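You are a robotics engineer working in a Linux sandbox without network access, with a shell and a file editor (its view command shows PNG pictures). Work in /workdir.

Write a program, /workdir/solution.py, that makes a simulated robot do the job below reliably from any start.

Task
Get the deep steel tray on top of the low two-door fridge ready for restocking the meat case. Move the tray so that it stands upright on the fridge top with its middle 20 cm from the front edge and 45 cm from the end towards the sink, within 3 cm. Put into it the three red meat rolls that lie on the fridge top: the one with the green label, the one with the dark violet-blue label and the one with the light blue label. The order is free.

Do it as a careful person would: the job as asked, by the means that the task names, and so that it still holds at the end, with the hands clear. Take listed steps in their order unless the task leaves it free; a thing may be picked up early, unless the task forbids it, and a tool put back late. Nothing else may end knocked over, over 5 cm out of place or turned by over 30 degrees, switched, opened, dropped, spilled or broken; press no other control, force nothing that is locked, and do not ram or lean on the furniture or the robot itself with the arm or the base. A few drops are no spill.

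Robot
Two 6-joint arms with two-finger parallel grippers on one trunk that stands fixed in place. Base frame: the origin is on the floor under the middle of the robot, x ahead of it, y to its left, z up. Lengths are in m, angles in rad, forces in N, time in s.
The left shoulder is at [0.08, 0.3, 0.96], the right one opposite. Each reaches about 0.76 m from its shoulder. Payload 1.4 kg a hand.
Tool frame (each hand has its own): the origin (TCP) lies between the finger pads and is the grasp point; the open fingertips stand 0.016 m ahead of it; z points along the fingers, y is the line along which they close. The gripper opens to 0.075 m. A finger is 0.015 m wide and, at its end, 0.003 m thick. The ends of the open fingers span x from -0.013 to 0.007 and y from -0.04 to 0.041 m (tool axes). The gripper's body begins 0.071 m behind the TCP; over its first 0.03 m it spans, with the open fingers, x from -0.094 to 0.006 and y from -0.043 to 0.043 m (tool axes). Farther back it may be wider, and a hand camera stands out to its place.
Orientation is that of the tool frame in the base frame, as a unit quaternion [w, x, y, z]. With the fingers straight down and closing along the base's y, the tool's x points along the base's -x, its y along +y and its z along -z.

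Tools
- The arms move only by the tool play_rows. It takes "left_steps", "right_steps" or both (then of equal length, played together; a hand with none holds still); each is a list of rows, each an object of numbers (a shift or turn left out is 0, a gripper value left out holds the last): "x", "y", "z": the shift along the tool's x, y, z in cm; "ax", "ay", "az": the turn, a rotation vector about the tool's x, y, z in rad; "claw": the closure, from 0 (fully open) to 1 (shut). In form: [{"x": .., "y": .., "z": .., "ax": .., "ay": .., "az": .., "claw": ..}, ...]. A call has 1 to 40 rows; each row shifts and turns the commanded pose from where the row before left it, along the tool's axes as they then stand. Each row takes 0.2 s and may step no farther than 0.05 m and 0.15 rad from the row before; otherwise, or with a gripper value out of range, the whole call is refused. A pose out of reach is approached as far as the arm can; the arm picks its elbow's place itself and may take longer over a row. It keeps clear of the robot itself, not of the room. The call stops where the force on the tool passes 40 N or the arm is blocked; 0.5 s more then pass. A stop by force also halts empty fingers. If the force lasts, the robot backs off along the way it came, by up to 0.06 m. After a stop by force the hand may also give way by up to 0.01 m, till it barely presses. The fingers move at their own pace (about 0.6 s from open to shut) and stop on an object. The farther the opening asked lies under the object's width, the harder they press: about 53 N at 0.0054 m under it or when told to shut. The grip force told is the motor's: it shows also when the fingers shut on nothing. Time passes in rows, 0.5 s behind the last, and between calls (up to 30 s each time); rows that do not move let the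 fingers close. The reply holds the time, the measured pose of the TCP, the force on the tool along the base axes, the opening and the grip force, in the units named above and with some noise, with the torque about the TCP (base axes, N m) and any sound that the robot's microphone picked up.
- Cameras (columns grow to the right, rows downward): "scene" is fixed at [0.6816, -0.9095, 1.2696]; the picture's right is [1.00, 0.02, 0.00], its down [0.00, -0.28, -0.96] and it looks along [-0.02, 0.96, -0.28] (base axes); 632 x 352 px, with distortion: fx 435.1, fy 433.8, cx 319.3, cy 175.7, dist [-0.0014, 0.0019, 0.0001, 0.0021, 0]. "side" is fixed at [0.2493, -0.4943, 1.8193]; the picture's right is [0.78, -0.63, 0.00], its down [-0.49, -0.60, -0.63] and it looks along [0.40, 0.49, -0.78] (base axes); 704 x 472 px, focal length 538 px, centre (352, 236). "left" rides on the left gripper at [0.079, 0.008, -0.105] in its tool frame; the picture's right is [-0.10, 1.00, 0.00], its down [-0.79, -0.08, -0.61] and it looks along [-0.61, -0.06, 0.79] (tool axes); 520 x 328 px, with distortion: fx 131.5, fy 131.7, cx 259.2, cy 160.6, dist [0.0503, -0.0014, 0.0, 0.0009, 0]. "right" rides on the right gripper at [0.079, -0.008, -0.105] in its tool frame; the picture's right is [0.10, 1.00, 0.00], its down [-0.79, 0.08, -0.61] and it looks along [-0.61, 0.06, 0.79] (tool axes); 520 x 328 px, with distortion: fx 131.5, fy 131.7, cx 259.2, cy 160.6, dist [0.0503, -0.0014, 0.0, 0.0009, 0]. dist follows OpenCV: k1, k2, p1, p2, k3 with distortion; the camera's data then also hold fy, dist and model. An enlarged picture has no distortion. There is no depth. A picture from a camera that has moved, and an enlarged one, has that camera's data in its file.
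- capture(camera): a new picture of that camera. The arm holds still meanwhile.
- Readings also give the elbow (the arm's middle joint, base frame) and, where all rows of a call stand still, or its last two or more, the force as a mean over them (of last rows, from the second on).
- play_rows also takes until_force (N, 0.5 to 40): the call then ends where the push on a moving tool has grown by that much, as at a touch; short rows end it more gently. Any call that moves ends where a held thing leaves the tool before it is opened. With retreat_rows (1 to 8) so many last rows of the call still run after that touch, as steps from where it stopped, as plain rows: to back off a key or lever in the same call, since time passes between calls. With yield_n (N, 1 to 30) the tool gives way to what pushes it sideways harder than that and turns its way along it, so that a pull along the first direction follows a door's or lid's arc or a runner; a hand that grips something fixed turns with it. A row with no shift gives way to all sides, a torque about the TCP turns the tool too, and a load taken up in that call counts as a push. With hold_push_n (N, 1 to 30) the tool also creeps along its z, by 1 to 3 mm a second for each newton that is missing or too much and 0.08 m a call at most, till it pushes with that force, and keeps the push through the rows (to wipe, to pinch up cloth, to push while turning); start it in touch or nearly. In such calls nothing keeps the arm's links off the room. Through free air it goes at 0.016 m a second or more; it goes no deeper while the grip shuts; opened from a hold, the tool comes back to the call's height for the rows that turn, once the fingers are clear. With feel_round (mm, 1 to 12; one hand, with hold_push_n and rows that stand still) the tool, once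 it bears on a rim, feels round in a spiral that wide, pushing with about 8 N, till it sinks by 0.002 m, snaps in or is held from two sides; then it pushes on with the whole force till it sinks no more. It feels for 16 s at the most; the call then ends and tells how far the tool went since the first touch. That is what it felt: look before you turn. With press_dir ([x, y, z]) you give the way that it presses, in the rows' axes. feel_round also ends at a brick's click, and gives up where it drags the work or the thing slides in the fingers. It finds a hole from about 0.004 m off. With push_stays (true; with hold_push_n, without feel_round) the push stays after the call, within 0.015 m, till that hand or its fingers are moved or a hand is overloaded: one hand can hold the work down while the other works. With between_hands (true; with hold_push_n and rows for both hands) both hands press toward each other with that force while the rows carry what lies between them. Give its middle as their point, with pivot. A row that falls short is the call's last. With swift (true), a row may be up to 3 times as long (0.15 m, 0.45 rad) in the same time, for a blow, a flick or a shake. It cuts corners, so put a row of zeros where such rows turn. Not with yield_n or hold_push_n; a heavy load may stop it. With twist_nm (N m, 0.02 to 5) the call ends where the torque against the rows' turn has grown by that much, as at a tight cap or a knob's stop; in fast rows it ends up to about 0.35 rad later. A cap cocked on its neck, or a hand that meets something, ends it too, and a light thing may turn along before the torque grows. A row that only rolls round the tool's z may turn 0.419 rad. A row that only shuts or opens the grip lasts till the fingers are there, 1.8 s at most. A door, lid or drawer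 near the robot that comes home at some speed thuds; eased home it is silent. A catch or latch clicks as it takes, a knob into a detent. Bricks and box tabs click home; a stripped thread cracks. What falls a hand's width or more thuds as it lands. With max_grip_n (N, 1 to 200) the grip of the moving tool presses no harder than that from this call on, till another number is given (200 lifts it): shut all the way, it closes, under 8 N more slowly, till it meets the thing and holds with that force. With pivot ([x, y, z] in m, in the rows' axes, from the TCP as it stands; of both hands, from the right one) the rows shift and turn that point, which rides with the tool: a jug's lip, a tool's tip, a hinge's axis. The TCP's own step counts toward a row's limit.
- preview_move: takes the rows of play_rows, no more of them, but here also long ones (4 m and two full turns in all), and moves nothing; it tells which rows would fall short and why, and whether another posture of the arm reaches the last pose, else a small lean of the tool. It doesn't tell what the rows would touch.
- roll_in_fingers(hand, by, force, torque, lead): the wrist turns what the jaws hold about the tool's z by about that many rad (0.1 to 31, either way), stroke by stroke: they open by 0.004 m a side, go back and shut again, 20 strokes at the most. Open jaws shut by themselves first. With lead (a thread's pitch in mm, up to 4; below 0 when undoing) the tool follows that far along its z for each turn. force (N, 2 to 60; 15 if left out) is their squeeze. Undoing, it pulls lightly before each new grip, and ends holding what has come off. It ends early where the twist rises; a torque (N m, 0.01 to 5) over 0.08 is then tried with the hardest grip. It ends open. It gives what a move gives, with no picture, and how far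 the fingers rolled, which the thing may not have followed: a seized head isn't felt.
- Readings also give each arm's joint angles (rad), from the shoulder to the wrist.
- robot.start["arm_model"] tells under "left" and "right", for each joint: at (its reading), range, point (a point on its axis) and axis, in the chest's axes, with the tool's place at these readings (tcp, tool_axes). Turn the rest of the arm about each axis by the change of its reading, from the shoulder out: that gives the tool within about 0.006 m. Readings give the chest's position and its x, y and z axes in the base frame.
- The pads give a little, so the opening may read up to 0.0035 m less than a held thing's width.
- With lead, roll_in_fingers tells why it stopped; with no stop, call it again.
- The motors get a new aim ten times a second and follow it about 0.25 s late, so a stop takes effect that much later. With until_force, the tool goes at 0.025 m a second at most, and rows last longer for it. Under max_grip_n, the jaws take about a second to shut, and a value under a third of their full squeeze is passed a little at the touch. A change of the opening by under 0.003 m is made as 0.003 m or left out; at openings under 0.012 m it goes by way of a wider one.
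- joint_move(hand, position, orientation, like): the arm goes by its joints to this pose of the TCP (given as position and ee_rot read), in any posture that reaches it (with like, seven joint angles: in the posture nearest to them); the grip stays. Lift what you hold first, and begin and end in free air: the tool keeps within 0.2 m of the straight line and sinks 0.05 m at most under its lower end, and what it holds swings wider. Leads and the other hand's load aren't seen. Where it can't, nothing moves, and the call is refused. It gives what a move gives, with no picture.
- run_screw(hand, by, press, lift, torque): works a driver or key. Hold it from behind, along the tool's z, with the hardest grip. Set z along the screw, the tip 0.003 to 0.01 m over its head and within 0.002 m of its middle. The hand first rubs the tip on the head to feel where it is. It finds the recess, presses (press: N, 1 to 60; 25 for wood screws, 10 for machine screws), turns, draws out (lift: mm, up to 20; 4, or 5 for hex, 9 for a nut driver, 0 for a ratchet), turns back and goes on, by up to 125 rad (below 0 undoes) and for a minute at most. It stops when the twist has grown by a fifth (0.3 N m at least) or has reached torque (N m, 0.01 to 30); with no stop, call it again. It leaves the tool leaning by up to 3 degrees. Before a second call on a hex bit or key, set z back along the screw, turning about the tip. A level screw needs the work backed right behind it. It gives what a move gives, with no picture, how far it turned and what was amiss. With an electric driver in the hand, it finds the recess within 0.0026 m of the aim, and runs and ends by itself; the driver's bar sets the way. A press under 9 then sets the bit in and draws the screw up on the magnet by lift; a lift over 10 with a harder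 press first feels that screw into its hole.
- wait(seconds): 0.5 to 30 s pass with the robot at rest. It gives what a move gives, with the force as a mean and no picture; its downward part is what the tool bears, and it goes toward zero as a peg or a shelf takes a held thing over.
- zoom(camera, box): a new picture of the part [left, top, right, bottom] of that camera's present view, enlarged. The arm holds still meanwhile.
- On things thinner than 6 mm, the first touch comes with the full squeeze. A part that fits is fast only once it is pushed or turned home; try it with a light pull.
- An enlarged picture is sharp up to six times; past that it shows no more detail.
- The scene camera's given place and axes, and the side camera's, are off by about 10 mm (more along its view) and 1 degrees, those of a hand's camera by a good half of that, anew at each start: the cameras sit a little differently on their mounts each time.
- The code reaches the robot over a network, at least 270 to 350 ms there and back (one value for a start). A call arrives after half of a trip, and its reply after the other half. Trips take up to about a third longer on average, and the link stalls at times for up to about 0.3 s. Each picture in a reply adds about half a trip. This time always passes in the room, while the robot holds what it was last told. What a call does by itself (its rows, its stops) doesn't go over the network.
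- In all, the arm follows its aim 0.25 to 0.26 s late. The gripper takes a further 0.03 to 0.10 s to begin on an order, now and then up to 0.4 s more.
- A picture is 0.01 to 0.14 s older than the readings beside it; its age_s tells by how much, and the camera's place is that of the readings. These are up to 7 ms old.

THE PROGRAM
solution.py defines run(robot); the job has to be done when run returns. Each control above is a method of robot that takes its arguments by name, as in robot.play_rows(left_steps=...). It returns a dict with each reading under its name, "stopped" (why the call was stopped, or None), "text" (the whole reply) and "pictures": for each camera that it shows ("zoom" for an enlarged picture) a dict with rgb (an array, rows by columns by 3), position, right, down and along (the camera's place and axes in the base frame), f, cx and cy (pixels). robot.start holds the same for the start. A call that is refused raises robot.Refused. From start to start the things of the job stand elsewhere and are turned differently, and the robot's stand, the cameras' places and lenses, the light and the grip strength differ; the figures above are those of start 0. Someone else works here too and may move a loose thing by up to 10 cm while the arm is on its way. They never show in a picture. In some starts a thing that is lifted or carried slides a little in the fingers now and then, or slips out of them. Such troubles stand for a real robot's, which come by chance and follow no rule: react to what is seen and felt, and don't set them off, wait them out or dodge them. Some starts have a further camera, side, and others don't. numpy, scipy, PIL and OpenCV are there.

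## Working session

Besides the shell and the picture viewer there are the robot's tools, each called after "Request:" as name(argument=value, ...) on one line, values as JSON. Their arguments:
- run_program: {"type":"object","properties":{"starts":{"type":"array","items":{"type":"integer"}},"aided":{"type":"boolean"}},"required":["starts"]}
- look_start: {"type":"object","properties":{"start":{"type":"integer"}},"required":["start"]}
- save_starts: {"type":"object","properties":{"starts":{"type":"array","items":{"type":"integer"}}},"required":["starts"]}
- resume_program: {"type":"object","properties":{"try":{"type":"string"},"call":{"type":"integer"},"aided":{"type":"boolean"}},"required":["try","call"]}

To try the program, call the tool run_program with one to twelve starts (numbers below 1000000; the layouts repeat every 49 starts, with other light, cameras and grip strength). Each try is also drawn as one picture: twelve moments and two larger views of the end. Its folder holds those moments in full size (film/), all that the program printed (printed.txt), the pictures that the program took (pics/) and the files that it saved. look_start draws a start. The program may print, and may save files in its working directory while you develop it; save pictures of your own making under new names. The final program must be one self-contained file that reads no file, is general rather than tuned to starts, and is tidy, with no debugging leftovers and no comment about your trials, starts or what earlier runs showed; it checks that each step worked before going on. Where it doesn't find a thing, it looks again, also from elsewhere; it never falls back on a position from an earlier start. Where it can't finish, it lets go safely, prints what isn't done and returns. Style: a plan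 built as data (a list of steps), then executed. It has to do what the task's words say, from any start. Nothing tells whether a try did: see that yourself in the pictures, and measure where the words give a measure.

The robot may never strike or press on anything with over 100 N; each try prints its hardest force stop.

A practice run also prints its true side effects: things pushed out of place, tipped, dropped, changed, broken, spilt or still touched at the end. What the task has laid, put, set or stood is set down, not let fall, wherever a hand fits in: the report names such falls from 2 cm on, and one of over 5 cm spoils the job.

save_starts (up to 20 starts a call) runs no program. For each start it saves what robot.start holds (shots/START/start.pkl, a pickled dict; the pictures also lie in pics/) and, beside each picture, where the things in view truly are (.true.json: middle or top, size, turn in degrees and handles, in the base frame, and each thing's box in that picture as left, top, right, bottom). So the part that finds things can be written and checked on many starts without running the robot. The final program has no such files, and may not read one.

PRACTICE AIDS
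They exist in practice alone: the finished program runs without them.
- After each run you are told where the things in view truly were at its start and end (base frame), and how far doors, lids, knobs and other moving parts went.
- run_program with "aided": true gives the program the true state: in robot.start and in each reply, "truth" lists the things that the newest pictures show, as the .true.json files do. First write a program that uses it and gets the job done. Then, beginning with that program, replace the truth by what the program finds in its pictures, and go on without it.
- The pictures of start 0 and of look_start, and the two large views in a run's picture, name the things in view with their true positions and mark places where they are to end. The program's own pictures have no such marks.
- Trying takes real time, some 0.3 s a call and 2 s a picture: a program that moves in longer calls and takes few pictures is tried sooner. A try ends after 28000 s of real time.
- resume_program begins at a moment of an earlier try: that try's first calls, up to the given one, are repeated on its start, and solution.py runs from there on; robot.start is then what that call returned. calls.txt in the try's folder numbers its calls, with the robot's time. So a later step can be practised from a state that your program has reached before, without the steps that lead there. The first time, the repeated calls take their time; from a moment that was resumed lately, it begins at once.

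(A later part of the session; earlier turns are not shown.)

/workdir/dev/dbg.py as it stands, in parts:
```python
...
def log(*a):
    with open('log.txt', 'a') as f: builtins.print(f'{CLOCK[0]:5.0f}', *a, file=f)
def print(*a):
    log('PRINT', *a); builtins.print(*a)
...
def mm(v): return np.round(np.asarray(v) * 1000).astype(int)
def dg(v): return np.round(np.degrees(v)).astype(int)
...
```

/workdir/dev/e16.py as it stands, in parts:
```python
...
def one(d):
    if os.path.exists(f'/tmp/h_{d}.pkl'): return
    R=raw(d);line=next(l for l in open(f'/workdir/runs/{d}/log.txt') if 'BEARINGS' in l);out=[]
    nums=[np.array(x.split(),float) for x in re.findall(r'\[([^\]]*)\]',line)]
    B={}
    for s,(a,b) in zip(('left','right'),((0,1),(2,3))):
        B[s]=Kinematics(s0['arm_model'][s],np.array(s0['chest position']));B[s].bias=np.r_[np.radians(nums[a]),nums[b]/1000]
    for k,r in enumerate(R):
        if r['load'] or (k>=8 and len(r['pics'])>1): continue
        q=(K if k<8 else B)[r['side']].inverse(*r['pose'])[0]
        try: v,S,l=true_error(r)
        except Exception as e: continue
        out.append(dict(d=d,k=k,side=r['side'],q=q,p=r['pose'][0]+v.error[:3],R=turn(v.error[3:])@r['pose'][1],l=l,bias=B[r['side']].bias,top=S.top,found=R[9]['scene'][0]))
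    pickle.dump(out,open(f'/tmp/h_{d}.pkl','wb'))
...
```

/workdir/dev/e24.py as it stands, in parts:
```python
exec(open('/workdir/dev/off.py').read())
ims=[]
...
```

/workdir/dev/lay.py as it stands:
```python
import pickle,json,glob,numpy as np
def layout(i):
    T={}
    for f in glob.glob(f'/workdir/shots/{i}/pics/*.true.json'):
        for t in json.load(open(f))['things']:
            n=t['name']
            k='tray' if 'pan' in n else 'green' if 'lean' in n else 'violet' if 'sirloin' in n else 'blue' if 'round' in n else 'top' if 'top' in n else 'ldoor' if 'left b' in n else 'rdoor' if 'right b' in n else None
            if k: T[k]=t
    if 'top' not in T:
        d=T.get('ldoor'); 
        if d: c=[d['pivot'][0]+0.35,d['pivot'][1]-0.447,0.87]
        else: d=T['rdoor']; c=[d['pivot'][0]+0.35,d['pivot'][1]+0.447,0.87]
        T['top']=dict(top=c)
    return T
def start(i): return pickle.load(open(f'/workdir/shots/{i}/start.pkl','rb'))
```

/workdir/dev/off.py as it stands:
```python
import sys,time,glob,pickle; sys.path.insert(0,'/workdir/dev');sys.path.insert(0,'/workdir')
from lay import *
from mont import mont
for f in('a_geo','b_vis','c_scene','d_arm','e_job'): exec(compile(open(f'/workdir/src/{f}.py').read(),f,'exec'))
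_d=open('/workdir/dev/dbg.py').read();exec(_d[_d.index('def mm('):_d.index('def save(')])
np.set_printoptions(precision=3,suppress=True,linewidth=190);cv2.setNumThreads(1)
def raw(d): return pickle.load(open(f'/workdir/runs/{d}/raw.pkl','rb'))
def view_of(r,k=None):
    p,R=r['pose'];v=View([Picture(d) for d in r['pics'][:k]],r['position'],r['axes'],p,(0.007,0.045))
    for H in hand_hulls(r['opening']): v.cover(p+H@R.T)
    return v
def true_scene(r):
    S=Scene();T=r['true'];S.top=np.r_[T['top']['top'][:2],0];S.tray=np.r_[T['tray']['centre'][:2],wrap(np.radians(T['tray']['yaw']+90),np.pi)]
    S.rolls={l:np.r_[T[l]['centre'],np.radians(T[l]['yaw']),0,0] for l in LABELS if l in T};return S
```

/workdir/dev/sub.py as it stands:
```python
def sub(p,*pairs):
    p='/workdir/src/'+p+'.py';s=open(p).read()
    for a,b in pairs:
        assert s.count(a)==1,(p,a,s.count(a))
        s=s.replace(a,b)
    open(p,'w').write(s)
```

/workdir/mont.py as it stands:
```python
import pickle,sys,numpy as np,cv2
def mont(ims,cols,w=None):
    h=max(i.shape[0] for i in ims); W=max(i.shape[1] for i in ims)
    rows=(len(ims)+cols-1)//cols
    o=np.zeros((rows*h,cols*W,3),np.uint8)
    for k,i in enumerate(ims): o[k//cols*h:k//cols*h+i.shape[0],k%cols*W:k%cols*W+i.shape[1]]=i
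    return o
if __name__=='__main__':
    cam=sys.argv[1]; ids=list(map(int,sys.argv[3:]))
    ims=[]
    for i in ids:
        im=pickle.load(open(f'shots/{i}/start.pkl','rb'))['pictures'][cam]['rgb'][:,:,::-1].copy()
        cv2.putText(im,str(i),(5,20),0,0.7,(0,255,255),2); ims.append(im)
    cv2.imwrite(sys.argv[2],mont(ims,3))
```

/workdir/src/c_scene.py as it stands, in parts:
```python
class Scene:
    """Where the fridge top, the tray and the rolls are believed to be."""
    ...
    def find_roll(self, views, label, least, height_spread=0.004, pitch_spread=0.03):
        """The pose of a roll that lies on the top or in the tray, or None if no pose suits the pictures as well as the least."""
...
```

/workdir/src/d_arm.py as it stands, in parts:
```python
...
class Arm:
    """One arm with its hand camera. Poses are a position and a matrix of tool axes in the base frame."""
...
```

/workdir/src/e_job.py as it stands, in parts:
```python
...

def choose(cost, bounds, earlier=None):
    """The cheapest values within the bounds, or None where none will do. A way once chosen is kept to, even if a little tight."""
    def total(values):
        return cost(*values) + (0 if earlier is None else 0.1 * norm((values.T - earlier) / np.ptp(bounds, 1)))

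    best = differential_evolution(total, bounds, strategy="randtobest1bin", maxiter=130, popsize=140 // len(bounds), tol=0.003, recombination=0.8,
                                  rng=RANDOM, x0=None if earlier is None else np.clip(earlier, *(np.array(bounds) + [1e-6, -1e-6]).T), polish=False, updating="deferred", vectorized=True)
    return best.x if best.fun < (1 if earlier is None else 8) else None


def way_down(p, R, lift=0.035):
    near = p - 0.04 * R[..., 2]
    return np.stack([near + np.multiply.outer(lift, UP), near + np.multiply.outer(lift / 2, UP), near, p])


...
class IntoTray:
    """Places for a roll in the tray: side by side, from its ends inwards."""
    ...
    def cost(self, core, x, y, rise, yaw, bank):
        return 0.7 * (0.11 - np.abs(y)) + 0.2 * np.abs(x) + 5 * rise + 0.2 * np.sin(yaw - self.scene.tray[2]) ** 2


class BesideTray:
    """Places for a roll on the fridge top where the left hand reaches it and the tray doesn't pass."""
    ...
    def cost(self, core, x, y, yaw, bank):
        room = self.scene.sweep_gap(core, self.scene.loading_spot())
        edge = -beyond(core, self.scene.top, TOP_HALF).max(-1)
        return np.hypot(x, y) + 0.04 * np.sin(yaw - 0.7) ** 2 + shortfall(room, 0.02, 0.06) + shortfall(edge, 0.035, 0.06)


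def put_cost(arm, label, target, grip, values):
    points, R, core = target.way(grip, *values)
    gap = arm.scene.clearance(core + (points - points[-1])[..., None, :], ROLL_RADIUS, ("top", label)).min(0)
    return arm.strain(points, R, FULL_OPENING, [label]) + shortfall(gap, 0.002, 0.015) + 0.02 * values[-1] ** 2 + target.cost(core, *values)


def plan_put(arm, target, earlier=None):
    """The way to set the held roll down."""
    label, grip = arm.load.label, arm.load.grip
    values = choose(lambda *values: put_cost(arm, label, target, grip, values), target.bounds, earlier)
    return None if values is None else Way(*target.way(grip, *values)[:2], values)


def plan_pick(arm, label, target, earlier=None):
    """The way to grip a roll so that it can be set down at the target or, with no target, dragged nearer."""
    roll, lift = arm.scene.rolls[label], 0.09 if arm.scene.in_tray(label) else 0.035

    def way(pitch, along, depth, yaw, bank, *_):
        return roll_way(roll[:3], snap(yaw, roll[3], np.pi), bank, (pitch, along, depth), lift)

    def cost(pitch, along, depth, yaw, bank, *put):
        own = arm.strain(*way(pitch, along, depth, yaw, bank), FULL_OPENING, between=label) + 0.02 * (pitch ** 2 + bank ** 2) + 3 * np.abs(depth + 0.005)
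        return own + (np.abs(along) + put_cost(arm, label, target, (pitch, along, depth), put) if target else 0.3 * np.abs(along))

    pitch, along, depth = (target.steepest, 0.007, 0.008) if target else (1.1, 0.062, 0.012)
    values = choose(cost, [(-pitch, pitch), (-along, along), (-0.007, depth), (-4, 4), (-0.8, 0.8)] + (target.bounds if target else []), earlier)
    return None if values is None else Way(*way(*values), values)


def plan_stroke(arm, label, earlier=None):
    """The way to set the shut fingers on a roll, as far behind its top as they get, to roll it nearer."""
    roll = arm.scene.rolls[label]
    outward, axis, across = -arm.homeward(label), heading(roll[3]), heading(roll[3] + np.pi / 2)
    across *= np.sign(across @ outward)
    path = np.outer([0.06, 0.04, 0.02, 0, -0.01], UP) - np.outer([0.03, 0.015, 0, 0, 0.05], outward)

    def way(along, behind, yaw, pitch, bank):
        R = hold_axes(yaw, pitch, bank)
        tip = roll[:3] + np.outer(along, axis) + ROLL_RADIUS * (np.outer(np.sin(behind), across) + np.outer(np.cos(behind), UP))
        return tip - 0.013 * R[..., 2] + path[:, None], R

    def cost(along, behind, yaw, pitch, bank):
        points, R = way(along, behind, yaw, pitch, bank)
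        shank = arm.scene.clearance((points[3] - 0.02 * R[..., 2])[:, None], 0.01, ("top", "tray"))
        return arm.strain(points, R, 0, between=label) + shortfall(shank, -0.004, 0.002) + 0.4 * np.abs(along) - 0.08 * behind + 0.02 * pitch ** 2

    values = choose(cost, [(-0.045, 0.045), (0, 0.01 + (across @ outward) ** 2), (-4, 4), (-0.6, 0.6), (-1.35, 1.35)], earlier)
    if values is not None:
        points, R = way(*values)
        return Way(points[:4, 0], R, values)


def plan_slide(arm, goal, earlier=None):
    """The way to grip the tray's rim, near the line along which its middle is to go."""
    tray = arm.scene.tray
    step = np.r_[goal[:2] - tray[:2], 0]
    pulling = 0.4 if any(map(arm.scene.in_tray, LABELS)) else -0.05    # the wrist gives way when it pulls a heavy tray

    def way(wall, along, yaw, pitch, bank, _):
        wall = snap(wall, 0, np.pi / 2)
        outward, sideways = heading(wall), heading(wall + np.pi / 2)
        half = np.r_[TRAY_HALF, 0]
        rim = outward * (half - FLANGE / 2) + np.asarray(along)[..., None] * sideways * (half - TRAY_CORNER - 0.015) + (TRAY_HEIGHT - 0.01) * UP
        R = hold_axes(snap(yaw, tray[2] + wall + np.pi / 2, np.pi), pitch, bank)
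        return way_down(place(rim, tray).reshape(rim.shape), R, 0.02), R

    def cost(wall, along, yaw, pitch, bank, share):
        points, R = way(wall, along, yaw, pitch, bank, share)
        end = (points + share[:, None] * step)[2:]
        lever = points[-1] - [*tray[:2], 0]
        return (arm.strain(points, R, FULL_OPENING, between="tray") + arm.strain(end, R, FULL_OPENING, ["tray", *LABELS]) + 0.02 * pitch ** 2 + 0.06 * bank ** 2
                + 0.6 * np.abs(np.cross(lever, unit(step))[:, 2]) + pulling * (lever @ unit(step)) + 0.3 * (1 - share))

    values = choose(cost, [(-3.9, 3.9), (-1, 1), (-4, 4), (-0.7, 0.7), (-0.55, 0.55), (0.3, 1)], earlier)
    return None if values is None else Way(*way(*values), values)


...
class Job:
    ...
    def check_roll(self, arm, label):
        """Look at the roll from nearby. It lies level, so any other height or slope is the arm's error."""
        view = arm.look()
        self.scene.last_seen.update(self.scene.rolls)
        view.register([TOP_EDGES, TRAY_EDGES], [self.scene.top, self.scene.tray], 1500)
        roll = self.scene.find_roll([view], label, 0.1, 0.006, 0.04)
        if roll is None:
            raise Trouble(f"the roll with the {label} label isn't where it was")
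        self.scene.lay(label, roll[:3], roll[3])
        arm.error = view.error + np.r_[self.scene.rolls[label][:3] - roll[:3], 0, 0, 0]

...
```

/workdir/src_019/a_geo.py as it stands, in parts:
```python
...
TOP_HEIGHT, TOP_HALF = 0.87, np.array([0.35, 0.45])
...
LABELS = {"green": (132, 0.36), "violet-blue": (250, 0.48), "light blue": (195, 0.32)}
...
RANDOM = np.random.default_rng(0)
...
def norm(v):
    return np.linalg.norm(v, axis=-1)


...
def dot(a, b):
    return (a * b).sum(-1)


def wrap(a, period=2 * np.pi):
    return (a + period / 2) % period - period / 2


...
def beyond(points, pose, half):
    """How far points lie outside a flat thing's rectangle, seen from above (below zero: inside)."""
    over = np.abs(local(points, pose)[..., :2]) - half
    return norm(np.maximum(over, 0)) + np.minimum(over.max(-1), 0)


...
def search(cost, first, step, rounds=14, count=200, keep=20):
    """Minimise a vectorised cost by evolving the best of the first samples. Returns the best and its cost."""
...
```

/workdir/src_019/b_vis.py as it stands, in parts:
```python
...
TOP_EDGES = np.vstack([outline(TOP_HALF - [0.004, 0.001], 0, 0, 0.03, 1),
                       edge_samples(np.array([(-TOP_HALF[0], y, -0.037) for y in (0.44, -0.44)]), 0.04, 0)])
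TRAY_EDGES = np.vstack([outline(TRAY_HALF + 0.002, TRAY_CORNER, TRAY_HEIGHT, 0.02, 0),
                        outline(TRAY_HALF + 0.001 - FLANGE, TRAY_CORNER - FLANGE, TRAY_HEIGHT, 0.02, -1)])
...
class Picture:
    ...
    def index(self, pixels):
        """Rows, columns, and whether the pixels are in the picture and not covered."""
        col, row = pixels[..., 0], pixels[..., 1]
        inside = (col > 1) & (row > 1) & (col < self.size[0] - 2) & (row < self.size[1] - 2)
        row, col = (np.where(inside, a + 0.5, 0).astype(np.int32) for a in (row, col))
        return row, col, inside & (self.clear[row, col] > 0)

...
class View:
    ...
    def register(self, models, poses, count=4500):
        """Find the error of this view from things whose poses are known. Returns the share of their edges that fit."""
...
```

```bash
cd /workdir && for n in 107 108 110; do echo == $n; grep -B7 -A1 "PRINT While" runs/023_start$n/log.txt | sed -E 's/ tray\[.* l\[/ l[/' | cut -c1-150; done; for n in 106 109; do echo == $n;  sed -E 's/ tray\[.* l\[/ l[/' runs/023_start$n/log.txt | awk '/light blue/{f=1} f' | cut -c1-150 | head -42; done
```

```text
== 107
  307   open left [445 392 899] [0 0 1] 0.0749
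  319 SURVEY d13 #25  l[ 783 -246]-5,s16,q0.39e[1 0 0]-1
  319 TAKE right light blue BesideTray
  335   roll d14 #26  l[ 635 -239]-147,s0,q0.30e[-148    7    0]37 arm [ -4  -3 -15] [0 0 0]
  341   roll d15 #27  l[ 787 -241]175,s0,q0.29e[5 6 0]-1 arm [ 4 -4 -4] [ 0 -1  0]
  348   roll d16 #28  l[ 631 -282]117,s0,q0.39e[-152  -36    0]-59 arm [ -4  -4 -14] [-1  0  0]
  354   roll d17 #29  l[ 767 -243]177,s0,q0.37e[-16   3   0]1 arm [-7  5  2] [-1  1  0]
  354 PRINT While putting the roll with the light blue label into the tray: the right hand finds no way down
  365 SURVEY d18 #31  l[ 770 -245]175,s-20,q0.29e[-12   1  -1]-1
  365 TAKE right light blue BesideTray
  382   roll d19 #32  l[ 784 -239]-180,s0,q0.45e[2 7 0]4 arm [0 0 1] [-1  1  0]
  388   roll d20 #33  l[ 633 -301]-80,s0,q0.25e[-150  -55    0]-76 arm [ -3  -2 -12] [0 0 2]
  395   roll d21 #34  l[ 770 -245]-6,s0,q0.51e[-12   1   0]-2 arm [ 2 -1 -2] [-1  1 -1]
  402   roll d22 #35  l[ 642 -253]-16,s0,q0.19e[-140   -7    0]-12 arm [ -3  -2 -14] [0 0 2]
  402 PRINT While putting the roll with the light blue label into the tray: the right hand finds no way down
  413 SURVEY d23 #37  l[ 781 -246]-4,s13,q0.39e[-2  1  1]0
== 108
  330   open left [572 222 902] [2 4 0] 0.0744
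  340 SURVEY d15 #27  l[ 808 -234]-39,s16,q0.41e[1 1 0]-1
  340 TAKE right light blue NoneType
  358   roll d16 #28  l[680 -98]173,s0,q0.69e[-127  137    0]31 arm [ 1  0 -9] [0 1 0]
  363   roll d17 #29  l[ 800 -222]145,s0,q0.18e[-7 13  0]3 arm [-16  -4   1] [0 0 3]
  369   roll d18 #30  l[ 645 -108]-120,s0,q0.12e[-161  127    0]-82 arm [  4   0 -10] [-1  1 -1]
  376   roll d19 #31  l[ 818 -222]-37,s0,q0.52e[11 13  0]1 arm [ 0  0 -1] [ 0 -1  4]
  376 PRINT While putting the roll with the light blue label into the tray: the right hand finds no way down
  390 SURVEY d20 #33  l[ 808 -235]-40,s17,q0.42e[2 0 0]-2
  390 TAKE right light blue NoneType
  407   roll d21 #34  l[ 674 -149]-52,s0,q0.86e[-133   86    0]-14 arm [ -1   0 -15] [-1  1  0]
  412   roll d22 #35  l[ 814 -241]140,s0,q0.27e[ 7 -6  0]-2 arm [1 0 2] [-1  0  0]
  416   roll d23 #36  l[ 691 -129]-32,s0,q0.62e[-116  106    0]6 arm [ 4  3 -7] [-1  1  1]
  420   roll d24 #37  l[ 815 -240]-38,s0,q0.30e[ 8 -5  0]0 arm [-5  2  2] [-1  0  0]
  420 PRINT While putting the roll with the light blue label into the tray: the right hand finds no way down
  430 SURVEY d25 #39  l[ 808 -234]-39,s10,q0.40e[2 1 0]-1
== 110
  295   down left [-0.0, 0.091, 0.0, -0.077, 0.235] miss [ 1 -1  6] 1 cmd [1 6 6]
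  297   touch 906 903 cmd -24 [6.4, -1.6, 10.5]
  299   open left [436 386 896] [1 3 3] 0.0745
  311 SURVEY d13 #25  l[ 772 -213]16,s12,q0.47e[3 0 0]0
  311 TAKE right light blue BesideTray
  331   roll d14 #26  l[ 616 -254]-161,s0,q0.40e[-153  -40    0]3 arm [ -1   2 -13] [0 1 0]
  336   roll d15 #27  l[ 527 -409]-115,s0,q0.42e[-242 -195    0]49 arm [ 1  0 -4] [0 0 0]
  336 PRINT While putting the roll with the light blue label into the tray: the right hand finds no way down
  350 SURVEY d16 #29  l[ 770 -214]15,s10,q0.46e[1 0 0]-1
  350 TAKE right light blue BesideTray
  368   roll d17 #30  l[ 643 -246]19,s0,q0.85e[-127  -32    0]3 arm [ -8   0 -16] [0 0 2]
  374   roll d18 #31  l[ 579 -405]-91,s0,q0.36e[-190 -191    0]73 arm [-4  0 -7] [0 0 1]
  374 PRINT While putting the roll with the light blue label into the tray: the right hand finds no way down
  386 SURVEY d19 #33  l[ 769 -214]15,s10,q0.46e[0 0 1]-1
== 106
  352 STROKE? light blue
  378   roll d14 #26  l[ 816 -216]-117,s0,q0.73e[ 3 -2  0]1 arm [ 1 -4 -3] [0 1 0]
  385   down right [0.045, 0.621, 2.121, -0.171, -1.151] miss [2 0 6] 0 cmd [ -2   4 -18]
  408 SURVEY d15 #28  l[ 793 -200]-115,s54,q0.55e[4 2 0]2
  408 STROKE? light blue
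  435   roll d16 #29  l[ 788 -194]-116,s0,q0.71e[-1  8  0]1 arm [-2  2 -1] [1 1 1]
  442   down right [0.015, 0.665, 2.152, -0.224, -1.085] miss [ 3 -1  8] 1 cmd [ -4   2 -25]
  465 SURVEY d17 #31  l[ 768 -190]-116,s115,q0.42e[4 1 0]1
  465 TAKE right light blue BesideTray
  487   roll d18 #32  l[ 763 -185]-116,s0,q0.51e[-1  6  0]1 arm [-5  1 -1] [1 0 0]
  494   down right [0.932, -0.0, 0.008, 1.085, -0.695, 0.0, 0.0, 0.786, 0.015] miss [ 2 -2  1] 0 cmd [ -4   5 -12]
  497   grip right 0.0614 40.3
  512   down right [0.0, 0.0, 0.786, 0.015] miss [ 0 -1  1] 1 cmd [14 13 26]
  515   touch 910 908 cmd -24 [-1.3, -1.2, 3.6]
  518   open right [401   8 908] [ 0 -1  0] 0.0749
  531 SURVEY d19 #34  l[406   1]-135,s61,q0.55e[3 0 1]1
  531 TAKE left light blue IntoTray
  547   roll d20 #35  l[407  -2]-135,s0,q0.71e[ 4 -2  0]1 arm [ 3 -3  2] [2 1 0]
  556   down left [0.317, -0.0, -0.004, 1.266, -0.123, 0.01, 0.041, 0.046, 0.104, 0.354] miss [-1  1 -3] 0 cmd [ 4  0 -2]
  558   grip left 0.0616 40.4
  566   tray d21 #36  tray[432 301]2e[-1 -1]1 0.65
  566   load arm [-3  2  6] pitch -1 q0.17 e[1 3 1]1 0.0616
  572   down left [0.011, 0.041, 0.045, 0.104, 0.352] miss [-1  0 10] 1 cmd [7 4 8]
  575   touch 957 943 cmd -24 [5.3, -2.2, 5.1]
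  578   open left [444 345 937] [ 0 -2 -1] 0.0746
  590 SURVEY d22 #38  l[440 350]179,s59,q0.49e[-1  1  2]-1
  590 MOVE TRAY [492  83]
  605   tray d23 #39  tray[434 301]1e[ 2 -2]0 0.69
  610   down left [1.75, 0.435, -0.778, 0.31, -0.21, 1.0] miss [0 2 2] 0 cmd [ 2 -2 -1]
  612   grip left 0.0161 58.0
  612   tray d24 #40  tray[434 301]1e[ 1 -2]0 0.67
  621   slide [  59 -218    0] [  59 -216    0] [4 0 2]
  621   tray d25 #41  tray[498  91]3e[ 1 -2]0 0.62
  625   slide [-5 -8  0] [ -2 -10   0] [ 1 -1  1]
  625   tray d26 #42  tray[498  81]3e[ 2 -2]0 0.62
  630   open left [450 228 961] [-2  0  0] 0.0746
  641 SURVEY d27 #44  l[504 132]-178,s56,q0.59e[0 3 1]0
  641 PRINT The tray is at its place with the three rolls in it.
  641 cpu 108
== 109
  363 STROKE? light blue
  389   roll d15 #27  l[ 829 -191]-65,s0,q0.61e[ 0 -2  0]-3 arm [-1 -3 -4] [ 0  0 -1]
  396   down right [-0.044, 0.409, 2.171, -0.154, -1.35] miss [0 0 3] 1 cmd [  1   0 -14]
  419 SURVEY d16 #29  l[ 807 -201]-64,s55,q0.53e[ 3  1 -1]-2
  419 STROKE? light blue
  446   roll d17 #30  l[ 801 -196]-61,s0,q0.63e[-3  6  0]1 arm [-4  2 -3] [1 0 1]
  453   down right [-0.0, 0.469, 2.059, -0.095, -1.298] miss [1 0 4] 1 cmd [  0   0 -17]
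  477 SURVEY d18 #32  l[ 782 -214]-63,s115,q0.41e[3 0 0]-1
  477 TAKE right light blue NoneType
  495   roll d19 #33  l[ 787 -215]-61,s0,q0.48e[ 8 -1  0]1 arm [2 1 1] [-1  1  0]
  502   down right [0.858, 0.062, 0.012, 0.001, 0.79] miss [ 2 -3  6] 1 cmd [  1  -3 -11]
  505   grip right 0.0618 43.8
  509   slide [-99 -12   0] [-98 -12  -1] [ 1 -1  0]
  512   open right [ 652 -181  912] [ 1 -1  0] 0.0748
  522 SURVEY d20 #35  l[ 687 -229]-64,s116,q0.34e[3 1 1]0
  522 TAKE right light blue BesideTray
  539   roll d21 #36  l[ 687 -232]-63,s0,q0.49e[ 3 -3  0]1 arm [-4  3  2] [0 1 0]
  547   down right [0.821, 0.0, 0.001, -0.1, 0.459, 0.0, 0.0, 0.76, -0.003] miss [3 0 6] 1 cmd [ -1  -3 -11]
  549   grip right 0.0627 44.7
  565   down right [0.0, 0.0, 0.76, -0.003] miss [-3 -2  1] 1 cmd [17 14 25]
  568   touch 903 901 cmd -24 [-3.7, -3.5, 3.2]
  571   open right [455   7 901] [ 1 -1  0] 0.0748
  584 SURVEY d22 #38  l[450  -3]43,s87,q0.41e[ 2 -2  1]0
  584 TAKE left light blue IntoTray
  601   roll d23 #39  l[449   0]43,s0,q0.46e[1 0 0]0 arm [-2 -1 -1] [0 0 0]
  610   down left [0.278, -0.0, 0.001, 2.178, -0.18, -0.004, -0.026, 0.0, 0.083, -0.135] miss [ 0  0 -1] 0 cmd [ 1  1 -7]
  613   grip left 0.0616 45.5
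  622   tray d24 #40  tray[484 299]-2e[-1 -2]-1 0.61
  622   load arm [-2  0 -5] pitch -2 q0.34 e[ 1  0 -1]0 0.0614
  630   down left [-0.005, -0.023, 0.0, 0.178, -0.19] miss [-1  3 12] 2 cmd [ 7 -6  6]
  633   touch 918 904 cmd -24 [3.8, 1.5, 4.4]
  637   open left [480 279 909] [0 2 0] 0.075
  649 SURVEY d25 #42  l[479 279]10,s89,q0.43e[2 0 0]0
  649 MOVE TRAY [547  77]
  664   tray d26 #43  tray[487 300]-2e[ 2 -1]-1 0.67
  672   down left [1.876, 0.529, -0.261, 0.352, -0.107, 1.0] miss [0 0 1] 0 cmd [ 0 -1 -7]
  675   grip left 0.0165 55.2
  675   tray d27 #44  tray[487 300]-2e[ 2 -1]-1 0.66
  683   slide [  60 -223    0] [  60 -223    0] [2 1 2]
  683   tray d28 #45  tray[550  80]0e[ 1 -3]0 0.63
  689   open left [505 234 960] [0 3 0] 0.0748
  700 SURVEY d29 #47  l[543  59]12,s86,q0.39e[ 2 -1  1]1
```

```bash
cd /workdir && python3 - <<'EOF'
import cv2,glob
from mont import mont
f=['runs/023_start107/d14_roll.jpg','runs/023_start107/d15_roll.jpg','runs/023_start108/d21_roll.jpg','runs/023_start108/d17_roll.jpg','runs/023_start110/d17_roll.jpg','runs/023_start110/d15_roll.jpg']
cv2.imwrite('/tmp/a.png',mont([cv2.resize(cv2.imread(x),(700,440),interpolation=cv2.INTER_AREA) for x in f],2))
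EOF
sed -n 1,48p runs/023_start106/log.txt | cut -c1-200
```

```text
   10   grip left 0.0 13.2
   18   grip right 0.0 0.0
   76 BEARINGS True left [ 0.2  0.3  0.   1.6 -1.   0.1][ 1  4 -2] right [ 0.5  0.1  0.   0.2 -0.3  1.6][0 0 1] top e[-6  4]0.4
   76    shares ['0.60', '0.62', '0.53', '0.70', '0.49', '0.61', '0.63', '0.65']
   90 SURVEY d01 #9  tray[656 259]0e[-1 -1]0 g[ 526 -302]-128,s11,q0.45e[ 5 -2  1]1 v[445 -98]72,s8,q0.41e[ 4 -4  1]0 l[ 820 -213]-116,s14,q0.45e[6 1 1]2
   90 MOVE TRAY [431 299]
  112   tray d02 #10  tray[655 256]1e[-1 -3]1 0.59
  120   down left [-3.848, -0.214, 0.776, -0.027, -0.239, 1.0] miss [-1  1  1] 1 cmd [ 2 -1 -2]
  122   grip left 0.0161 57.8
  122   tray d03 #11  tray[654 257]0e[-1 -3]0 0.57
  130   slide [-223   42    0] [-224   42    0] [ 0 -3  1]
  130   tray d04 #12  tray[431 298]1e[-1 -3]0 0.62
  134   open left [310 323 963] [2 0 1] 0.0749
  150 SURVEY d05 #14  tray[434 301]1e[ 1 -2]0 g[ 526 -302]-128,s10,q0.46e[ 6 -2  1]1 v[446 -98]73,s6,q0.41e[ 4 -4  2]1 l[ 819 -213]-117,s16,q0.44e[6 1 1]1
  150 TAKE left violet-blue IntoTray
  171   roll d06 #15  v[ 444 -100]72,s0,q0.47e[ 2 -6  0]0 arm [ 1 -2  2] [1 0 0]
  179   down left [-0.493, -0.0, -0.005, 1.438, -0.087, 0.001, -0.045, 0.0, 2.1, 0.017] miss [-1  1 -2] 0 cmd [ 3 -1 -3]
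  182   grip left 0.0608 39.4
  190   tray d07 #16  tray[434 300]1e[ 1 -2]0 0.64
  190   load arm [3 1 4] pitch 0 q-0.02 e[ 2  3 -2]0 0.0608
  198   down left [0.001, -0.045, 0.0, 2.098, 0.015] miss [-3  2  0] 0 cmd [11 -5 13]
  201   touch 900 896 cmd -24 [1.3, 3.3, 4.7]
  204   open left [438 253 892] [1 0 0] 0.0749
  224 SURVEY d08 #18  tray[434 302]1e[ 1 -1]0 g[ 526 -301]-129,s10,q0.46e[ 6 -1  1]0 v[440 252]120,s5,q0.39e[ 4  0 -1]1 l[ 819 -214]-117,s15,q0.44e[6 1 0]1
  224 TAKE right green BesideTray
  246   roll d09 #19  g[ 519 -298]-125,s0,q0.57e[-2  3  0]4 arm [-6 -1 -2] [ 0 -1  0]
  254   down right [0.32, -0.0, -0.005, 1.044, -0.005, 0.0, -0.0, 0.781, -0.0] miss [-1  1  2] 1 cmd [ 0  3 -6]
  256   grip right 0.0632 40.3
  268   down right [0.0, 0.0, 0.781, -0.0] miss [-2 -1  9] 1 cmd [7 6 9]
  271   touch 905 900 cmd -24 [2.4, 3.8, 8.1]
  274   open right [390  -1 900] [0 0 0] 0.0749
  287 SURVEY d10 #21  tray[433 301]1e[ 1 -1]0 g[389  -6]-138,s14,q0.44e[ 4 -2  1]0 v[441 251]121,s1,q0.40e[ 5 -1 -1]2 l[ 820 -214]-116,s16,q0.44e[6 1 1]2
  287 TAKE left green IntoTray
  304   roll d11 #22  g[391 -15]-138,s0,q0.60e[  5 -11   0]0 arm [ 6 -9  1] [1 2 0]
  312   down left [0.211, 0.0, -0.005, -0.259, -0.098, 0.007, 0.093, 0.0, 0.062, 0.23] miss [-1  1 -2] 1 cmd [ 4  1 -1]
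  315   grip left 0.0616 39.9
  326   tray d12 #23  tray[430 298]2e[-2 -5]1 0.61
  326   load arm [0 1 7] pitch -1 q0.31 e[1 1 3]-1 0.0616
  334   down left [0.007, 0.093, 0.0, 0.066, 0.23] miss [-1  0  6] 1 cmd [7 5 7]
  337   touch 907 902 cmd -24 [3.8, -0.2, 8.8]
  340   open left [433 391 895] [-1  0  3] 0.0746
  352 SURVEY d13 #25  tray[433 301]1e[ 1 -2]0 g[433 387]-175,s-15,q0.51e[2 1 0]0 v[440 251]121,s4,q0.40e[ 4 -1  0]2 l[ 820 -213]-116,s14,q0.44e[6 1 0]2
  352 STROKE? light blue
  378   roll d14 #26  l[ 816 -216]-117,s0,q0.73e[ 3 -2  0]1 arm [ 1 -4 -3] [0 1 0]
  385   down right [0.045, 0.621, 2.121, -0.171, -1.151] miss [2 0 6] 0 cmd [ -2   4 -18]
  408 SURVEY d15 #28  tray[433 302]1e[ 1 -1]0 g[432 387]-174,s-17,q0.52e[2 1 1]1 v[440 252]120,s4,q0.40e[4 0 0]1 l[ 793 -200]-115,s54,q0.55e[4 2 0]2
  408 STROKE? light blue
  435   roll d16 #29  l[ 788 -194]-116,s0,q0.71e[-1  8  0]1 arm [-2  2 -1] [1 1 1]
```

View /tmp/a.png

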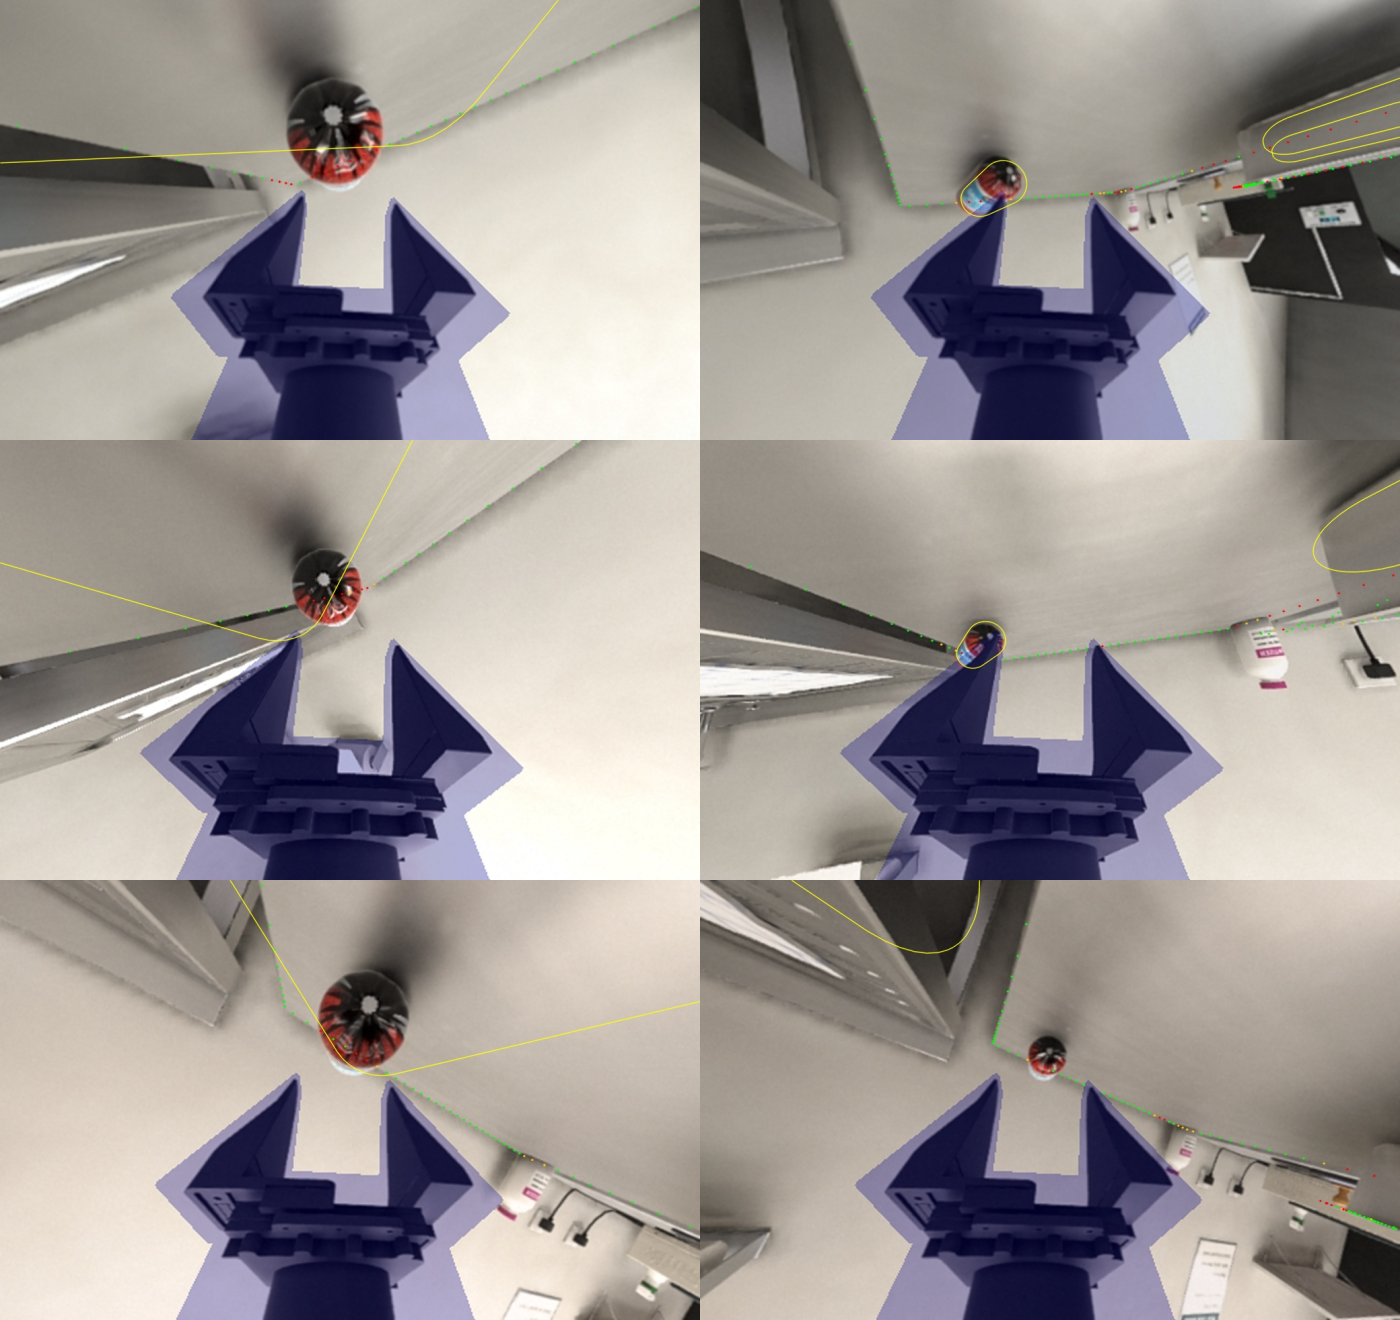

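```bash
cd /workdir && export OMP_NUM_THREADS=1 OPENBLAS_NUM_THREADS=1 && cat > dev/e25.py <<'EOF'
# close looks at rolls: error of the fit
exec(open('/workdir/dev/off.py').read())
import re
from multiprocessing import Pool
def cases(d):
    out=[];R=raw(d);L=open(f'/workdir/runs/{d}/log.txt').read()
    off=np.array(re.search(r'top e\[([^\]]*)\]',L).group(1).split(),float)/1000
    for k,c in re.findall(r'  roll d\d+ #(\d+)  (\w)',L):
        out.append((d,int(k),R[int(k)],next(l for l in LABELS if l[0]==c),off))
    return out
def one(c):
    d,k,r,label,off=c;S=Scene();S.top,S.tray,S.rolls=r['scene'];S.rolls=dict(S.rolls);S.last_seen=dict(S.rolls)
    v=view_of(r);v.spread=np.repeat([.007,.03],3);v.register([TOP_EDGES,TRAY_EDGES],[S.top,S.tray],1500)
    Q=[];old=S.fit_roll;S.fit_roll=lambda *a:(Q.append(old(*a)),Q[-1])[1]
    p=S.find_roll([v],label,.1,.006,.04);t=r['true'][label]
    if p is None: return d,k,None,Q and Q[0][1]
    return d,k,np.r_[p[:3]-np.r_[off,0]-t['centre'],wrap(p[3]-np.radians(t['yaw']),np.pi)],Q[0][1],v.position[2]
C=[c for p in sys.argv[1:] for d in sorted(glob.glob(f'/workdir/runs/{p}')) for c in cases(d.split('/')[-1])]
with Pool(2) as P: O=P.map(one,C)
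for o in O:
    if o[2] is None or norm(o[2][:2])>.016 or abs(o[2][3])>.09: print(o[0],o[1],None if o[2] is None else (mm(o[2][:3]),dg(o[2][3])),np.round(o[3:],2))
E=np.array([o[2] for o in O if o[2] is not None]);print(len(O),np.median(norm(E[:,:2]))*1e3,np.percentile([o[3] for o in O],[0,5,50]))
EOF
cd dev && python3 - <<'EOF'
from sub import sub
sub('b_vis',("angles = np.maximum(facing, 0) * skin.areas / dot(seen, seen) ** 1.5","angles = np.maximum(facing, 0) * skin.areas / np.maximum(dot(seen, seen), 0.1 ** 2) ** 1.5"))
sub('c_scene',("""            return 0.003 * norm((poses - usual) / spread) ** 2 + 10 * np.maximum(overlap, 0) - fit
""","""            overhang = beyond(poses[:, :3], self.top, TOP_HALF) - 0.01
            return 0.003 * norm((poses - usual) / spread) ** 2 + 10 * np.maximum(overlap, 0) + 30 * np.maximum(overhang, 0) - fit
"""))
EOF
cd .. && time python3 dev/e25.py '02[0-3]_*'
```

```text
022_start102 16 (array([20, 11, -2]), np.int64(1)) [0.41 1.06]
022_start103 20 (array([19,  7, -7]), np.int64(3)) [0.55 0.99]
023_start107 35 (array([ 0,  3, -1]), np.int64(6)) [0.4  0.95]
023_start108 31 (array([14, 17, -2]), np.int64(0)) [0.55 0.97]
023_start110 27 (array([-264,  -98,   -3]), np.int64(-63)) [0.12 0.98]
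167 4.567049405382302 [0.12  0.401 0.527]
real	0m43.505s
user	1m19.554s
sys	0m2.076s
```

```bash
cd /workdir && export OMP_NUM_THREADS=1 OPENBLAS_NUM_THREADS=1 && cat runs/01[6789]*/log.txt runs/02*/log.txt | grep -E "  roll" | grep -oE "q0\.[0-9]+e\[[^]]*\][-0-9]+" | sort | head -24 | tr '\n' ' '; cat > dev/e26.py <<'EOF'
# reliability of the planners' search
exec(open('/workdir/dev/off.py').read())
import re
from multiprocessing import Pool
s0=start(0)
class Rb: start=s0
def cases(d):
    out=[];R=raw(d);L=open(f'/workdir/runs/{d}/log.txt').read()
    for k,what in re.findall(r'SURVEY d\d+ #(\d+)[^\n]*\n *\d+ (TAKE [^\n]*|MOVE TRAY[^\n]*)',L):
        if int(k)+1<len(R): out.append((d,what,R[int(k)+1]['scene']))
    return out
DE=differential_evolution;F=[]
def differential_evolution(*a,**k):
    r=DE(*a,**k);F.append(r.fun);return r
def one(c):
    d,what,sc=c;S=Scene();S.top,S.tray,S.rolls=sc;w=what.split();out=[];t=time.time()
    for _ in range(4):
        F.clear()
        if w[0]=='TAKE':
            arm=Arm(Rb,w[1],S);plan_pick(arm,' '.join(w[2:-1]),{'IntoTray':IntoTray(S),'BesideTray':BesideTray(S),'NoneType':None}[w[-1]])
        else: plan_slide(Arm(Rb,'left',S),np.array(re.findall(r'-?\d+',what)+[0],float)/1000)
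        out.append(min(F))
    return d,what,np.array(out),(time.time()-t)/4
C=[c for p in sys.argv[1:] for d in sorted(glob.glob(f'/workdir/runs/{p}')) for c in cases(d.split('/')[-1])]
with Pool(2) as P: O=P.map(one,C,1)
for o in O:
    if np.ptp(o[2])>.02: print(o[0],o[1],o[2])
print(len(O),np.mean([o[3] for o in O]),np.mean([(o[2]>o[2].min()+.02).mean() for o in O]))
EOF
time python3 dev/e26.py '023_*'
```

```text
q0.12e[-161  127    0]-82 q0.18e[ 4 -8  0]-1 q0.18e[-7 13  0]3 q0.19e[-140   -7    0]-12 q0.25e[-150  -55    0]-76 q0.27e[ 7 -6  0]-2 q0.29e[5 6 0]-1 q0.30e[ 0 11  0]3 q0.30e[ 8 -5  0]0 q0.30e[-148    7    0]37 q0.30e[-6 -4  0]2 q0.36e[-190 -191    0]73 q0.36e[-195   32    0]-48 q0.37e[-16   3   0]1 q0.38e[  2 -16   0]0 q0.38e[-17   6   0]-2 q0.38e[-9  0  0]1 q0.39e[ 1 -1  0]0 q0.39e[-152  -36    0]-59 q0.40e[ 0 -8  0]-1 q0.40e[-153  -40    0]3 q0.41e[-156  108    0]-13 q0.41e[0 1 0]-1 q0.41e[5 8 0]-1 023_start106 TAKE right light blue BesideTray [0.088 0.088 3.581 3.575]
023_start108 TAKE left violet-blue IntoTray [0.174 0.104 0.109 0.104]
023_start108 TAKE right light blue NoneType [6.186 6.185 0.089 0.089]
023_start108 TAKE right light blue NoneType [8.181 0.065 0.065 0.065]
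023_start109 TAKE right light blue NoneType [0.124 1.766 0.124 0.124]
023_start109 TAKE right light blue BesideTray [0.086 0.052 0.052 0.052]
023_start111 TAKE right light blue BesideTray [1.614 0.063 0.063 1.652]
67 1.2132312646552699 0.03731343283582089
real	2m45.276s
user	4m47.543s
sys	0m34.147s
```

```bash
cd /workdir/dev && export OMP_NUM_THREADS=1 OPENBLAS_NUM_THREADS=1 && python3 - <<'EOF'
from sub import sub
s=open('/workdir/src/e_job.py').read()
old=s[s.index('def choose('):s.index('def way_down')]
sub('e_job',(old,'''def choose(cost, choices, earlier=None):
    """The cheapest values within any of some sets of bounds, or None. A way once chosen is kept to, even if a little tight."""
    def cheapest(bounds):
        def total(values):
            return cost(*values) + (0 if earlier is None else 0.1 * norm((values.T - earlier) / np.ptp(bounds, 1)))

        guess = None if earlier is None else np.clip(earlier, *(np.array(bounds) + [1e-6, -1e-6]).T)
        return differential_evolution(total, bounds, strategy="randtobest1bin", maxiter=130, popsize=140 // len(bounds), tol=0.003,
                                      recombination=0.8, rng=RANDOM, x0=guess, polish=False, updating="deferred", vectorized=True)

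    best = min(map(cheapest, choices), key=lambda result: result.fun)
    return best.x if best.fun < (1 if earlier is None else 8) else None


'''),
("put_cost(arm, label, target, grip, values), target.bounds, earlier)","put_cost(arm, label, target, grip, values), [target.bounds], earlier)"),
("""    values = choose(cost, [(-pitch, pitch), (-along, along), (-0.007, depth), (-4, 4), (-0.8, 0.8)] + (target.bounds if target else []), earlier)
""","""    grips, puts = [(-pitch, pitch), (-along, along), (-0.007, depth)], target.bounds if target else []
    yaws = [roll[3], roll[3] + np.pi] if earlier is None else [earlier[3]]
    values = choose(cost, [[*grips, (yaw - 0.1, yaw + 0.1), (-0.8, 0.8), *puts] for yaw in yaws], earlier)
"""),
("""    values = choose(cost, [(-0.045, 0.045), (0, 0.01 + (across @ outward) ** 2), (-4, 4), (-0.6, 0.6), (-1.35, 1.35)], earlier)
""","""    spots = [(-0.045, 0.045), (0, 0.01 + (across @ outward) ** 2)]
    values = choose(cost, [[*spots, yaws, (-0.6, 0.6), (-1.35, 1.35)] for yaws in ((-4, 0.3), (-0.3, 4))], earlier)
"""),
("""    values = choose(cost, [(-3.9, 3.9), (-1, 1), (-4, 4), (-0.7, 0.7), (-0.55, 0.55), (0.3, 1)], earlier)
""","""    walls = np.arange(4) * np.pi / 2 if earlier is None else [earlier[0]]
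    values = choose(cost, [[(wall - 0.1, wall + 0.1), (-1, 1), (-4, 4), (-0.7, 0.7), (-0.55, 0.55), (0.3, 1)] for wall in walls], earlier)
"""),
("find_roll([view], label, 0.1, 0.006, 0.04)","find_roll([view], label, 0.16, 0.006, 0.04)"))
EOF
cd .. && time python3 dev/e26.py '023_*'
```

```text
023_start108 TAKE left violet-blue IntoTray [0.174 0.174 0.104 0.105]
023_start112 TAKE left violet-blue IntoTray [0.092 0.168 0.091 0.092]
67 2.3651025526559173 0.011194029850746268
real	5m20.889s
user	9m21.241s
sys	1m4.902s
```

```bash
cd /workdir && export OMP_NUM_THREADS=1 OPENBLAS_NUM_THREADS=1 && cat > dev/e27.py <<'EOF'
src=open('/workdir/dev/e26.py').read().split('C=[c for')[0];exec(src)
def differential_evolution(*a,**k):
    r=DE(*a,**k);print('  ',round(r.fun,3),r.nit,r.x.round(2));return r
for d in('023_start108','023_start112','023_start106'):
    c=next(c for c in cases(d) if 'violet' in c[1]);S=Scene();S.top,S.tray,S.rolls=c[2];print(d,S.rolls['violet-blue'])
    for _ in range(3): plan_pick(Arm(Rb,'left',S),'violet-blue',IntoTray(S))
EOF
python3 dev/e27.py
```

```text
023_start108 [  0.498  -0.05    0.901 -10.065   0.001   0.178]
   103.588 53 [ -0.19  -0.01   0.01 -10.03  -0.59   0.03  -0.03   0.02  -2.02   0.58]
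   0.174 130 [ 0.46  0.01  0.01 -6.97 -0.2  -0.01 -0.1   0.01 -0.   -0.14]
   103.555 44 [ -0.2   -0.01   0.01 -10.07  -0.59   0.04   0.     0.01   1.78  -0.43]
   0.104 130 [ 0.5  -0.01 -0.   -6.98 -0.    0.02  0.09  0.    0.35  0.13]
   103.453 71 [ -0.19  -0.01   0.01 -10.01  -0.58   0.05   0.03   0.01  -1.31   0.64]
   0.173 130 [ 0.47  0.01  0.01 -7.   -0.18 -0.   -0.1   0.02 -0.01 -0.14]
023_start112 [ 0.455 -0.099  0.902 -3.844  0.     0.186]
   98.487 66 [-0.23 -0.01  0.01 -3.81 -0.59 -0.    0.02  0.   -1.52  0.28]
   0.167 127 [ 0.44  0.01  0.01 -0.66 -0.41  0.   -0.1   0.01 -0.04 -0.16]
   98.497 54 [-0.23 -0.01  0.01 -3.89 -0.6   0.    0.04  0.02 -1.46  0.45]
   0.168 130 [ 0.44  0.01  0.01 -0.77 -0.44  0.    0.1   0.01  0.04  0.16]
   95.301 55 [-0.5   0.01  0.01 -3.83  0.8   0.02  0.02  0.02 -1.73  0.38]
   0.167 130 [ 0.45  0.01  0.01 -0.74 -0.36 -0.   -0.1   0.01 -0.06 -0.16]
023_start106 [ 0.446 -0.098  0.903  1.278 -0.013  0.112]
   0.137 130 [-0.12 -0.01  0.    1.33 -0.26 -0.02 -0.08  0.    0.45 -0.56]
   0.054 105 [ 0.21  0.   -0.    4.39  0.37  0.    0.09  0.    0.01  0.23]
   0.137 130 [-0.12 -0.01  0.    1.29 -0.25 -0.02 -0.08  0.    0.45 -0.58]
   0.054 105 [ 0.21  0.   -0.    4.42  0.37  0.   -0.09  0.    0.01 -0.23]
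   0.138 130 [-0.12 -0.01  0.    1.32 -0.25 -0.02 -0.08  0.    0.45 -0.58]
   0.054 92 [ 0.21  0.   -0.    4.47  0.37  0.   -0.09  0.    0.01 -0.23]
```

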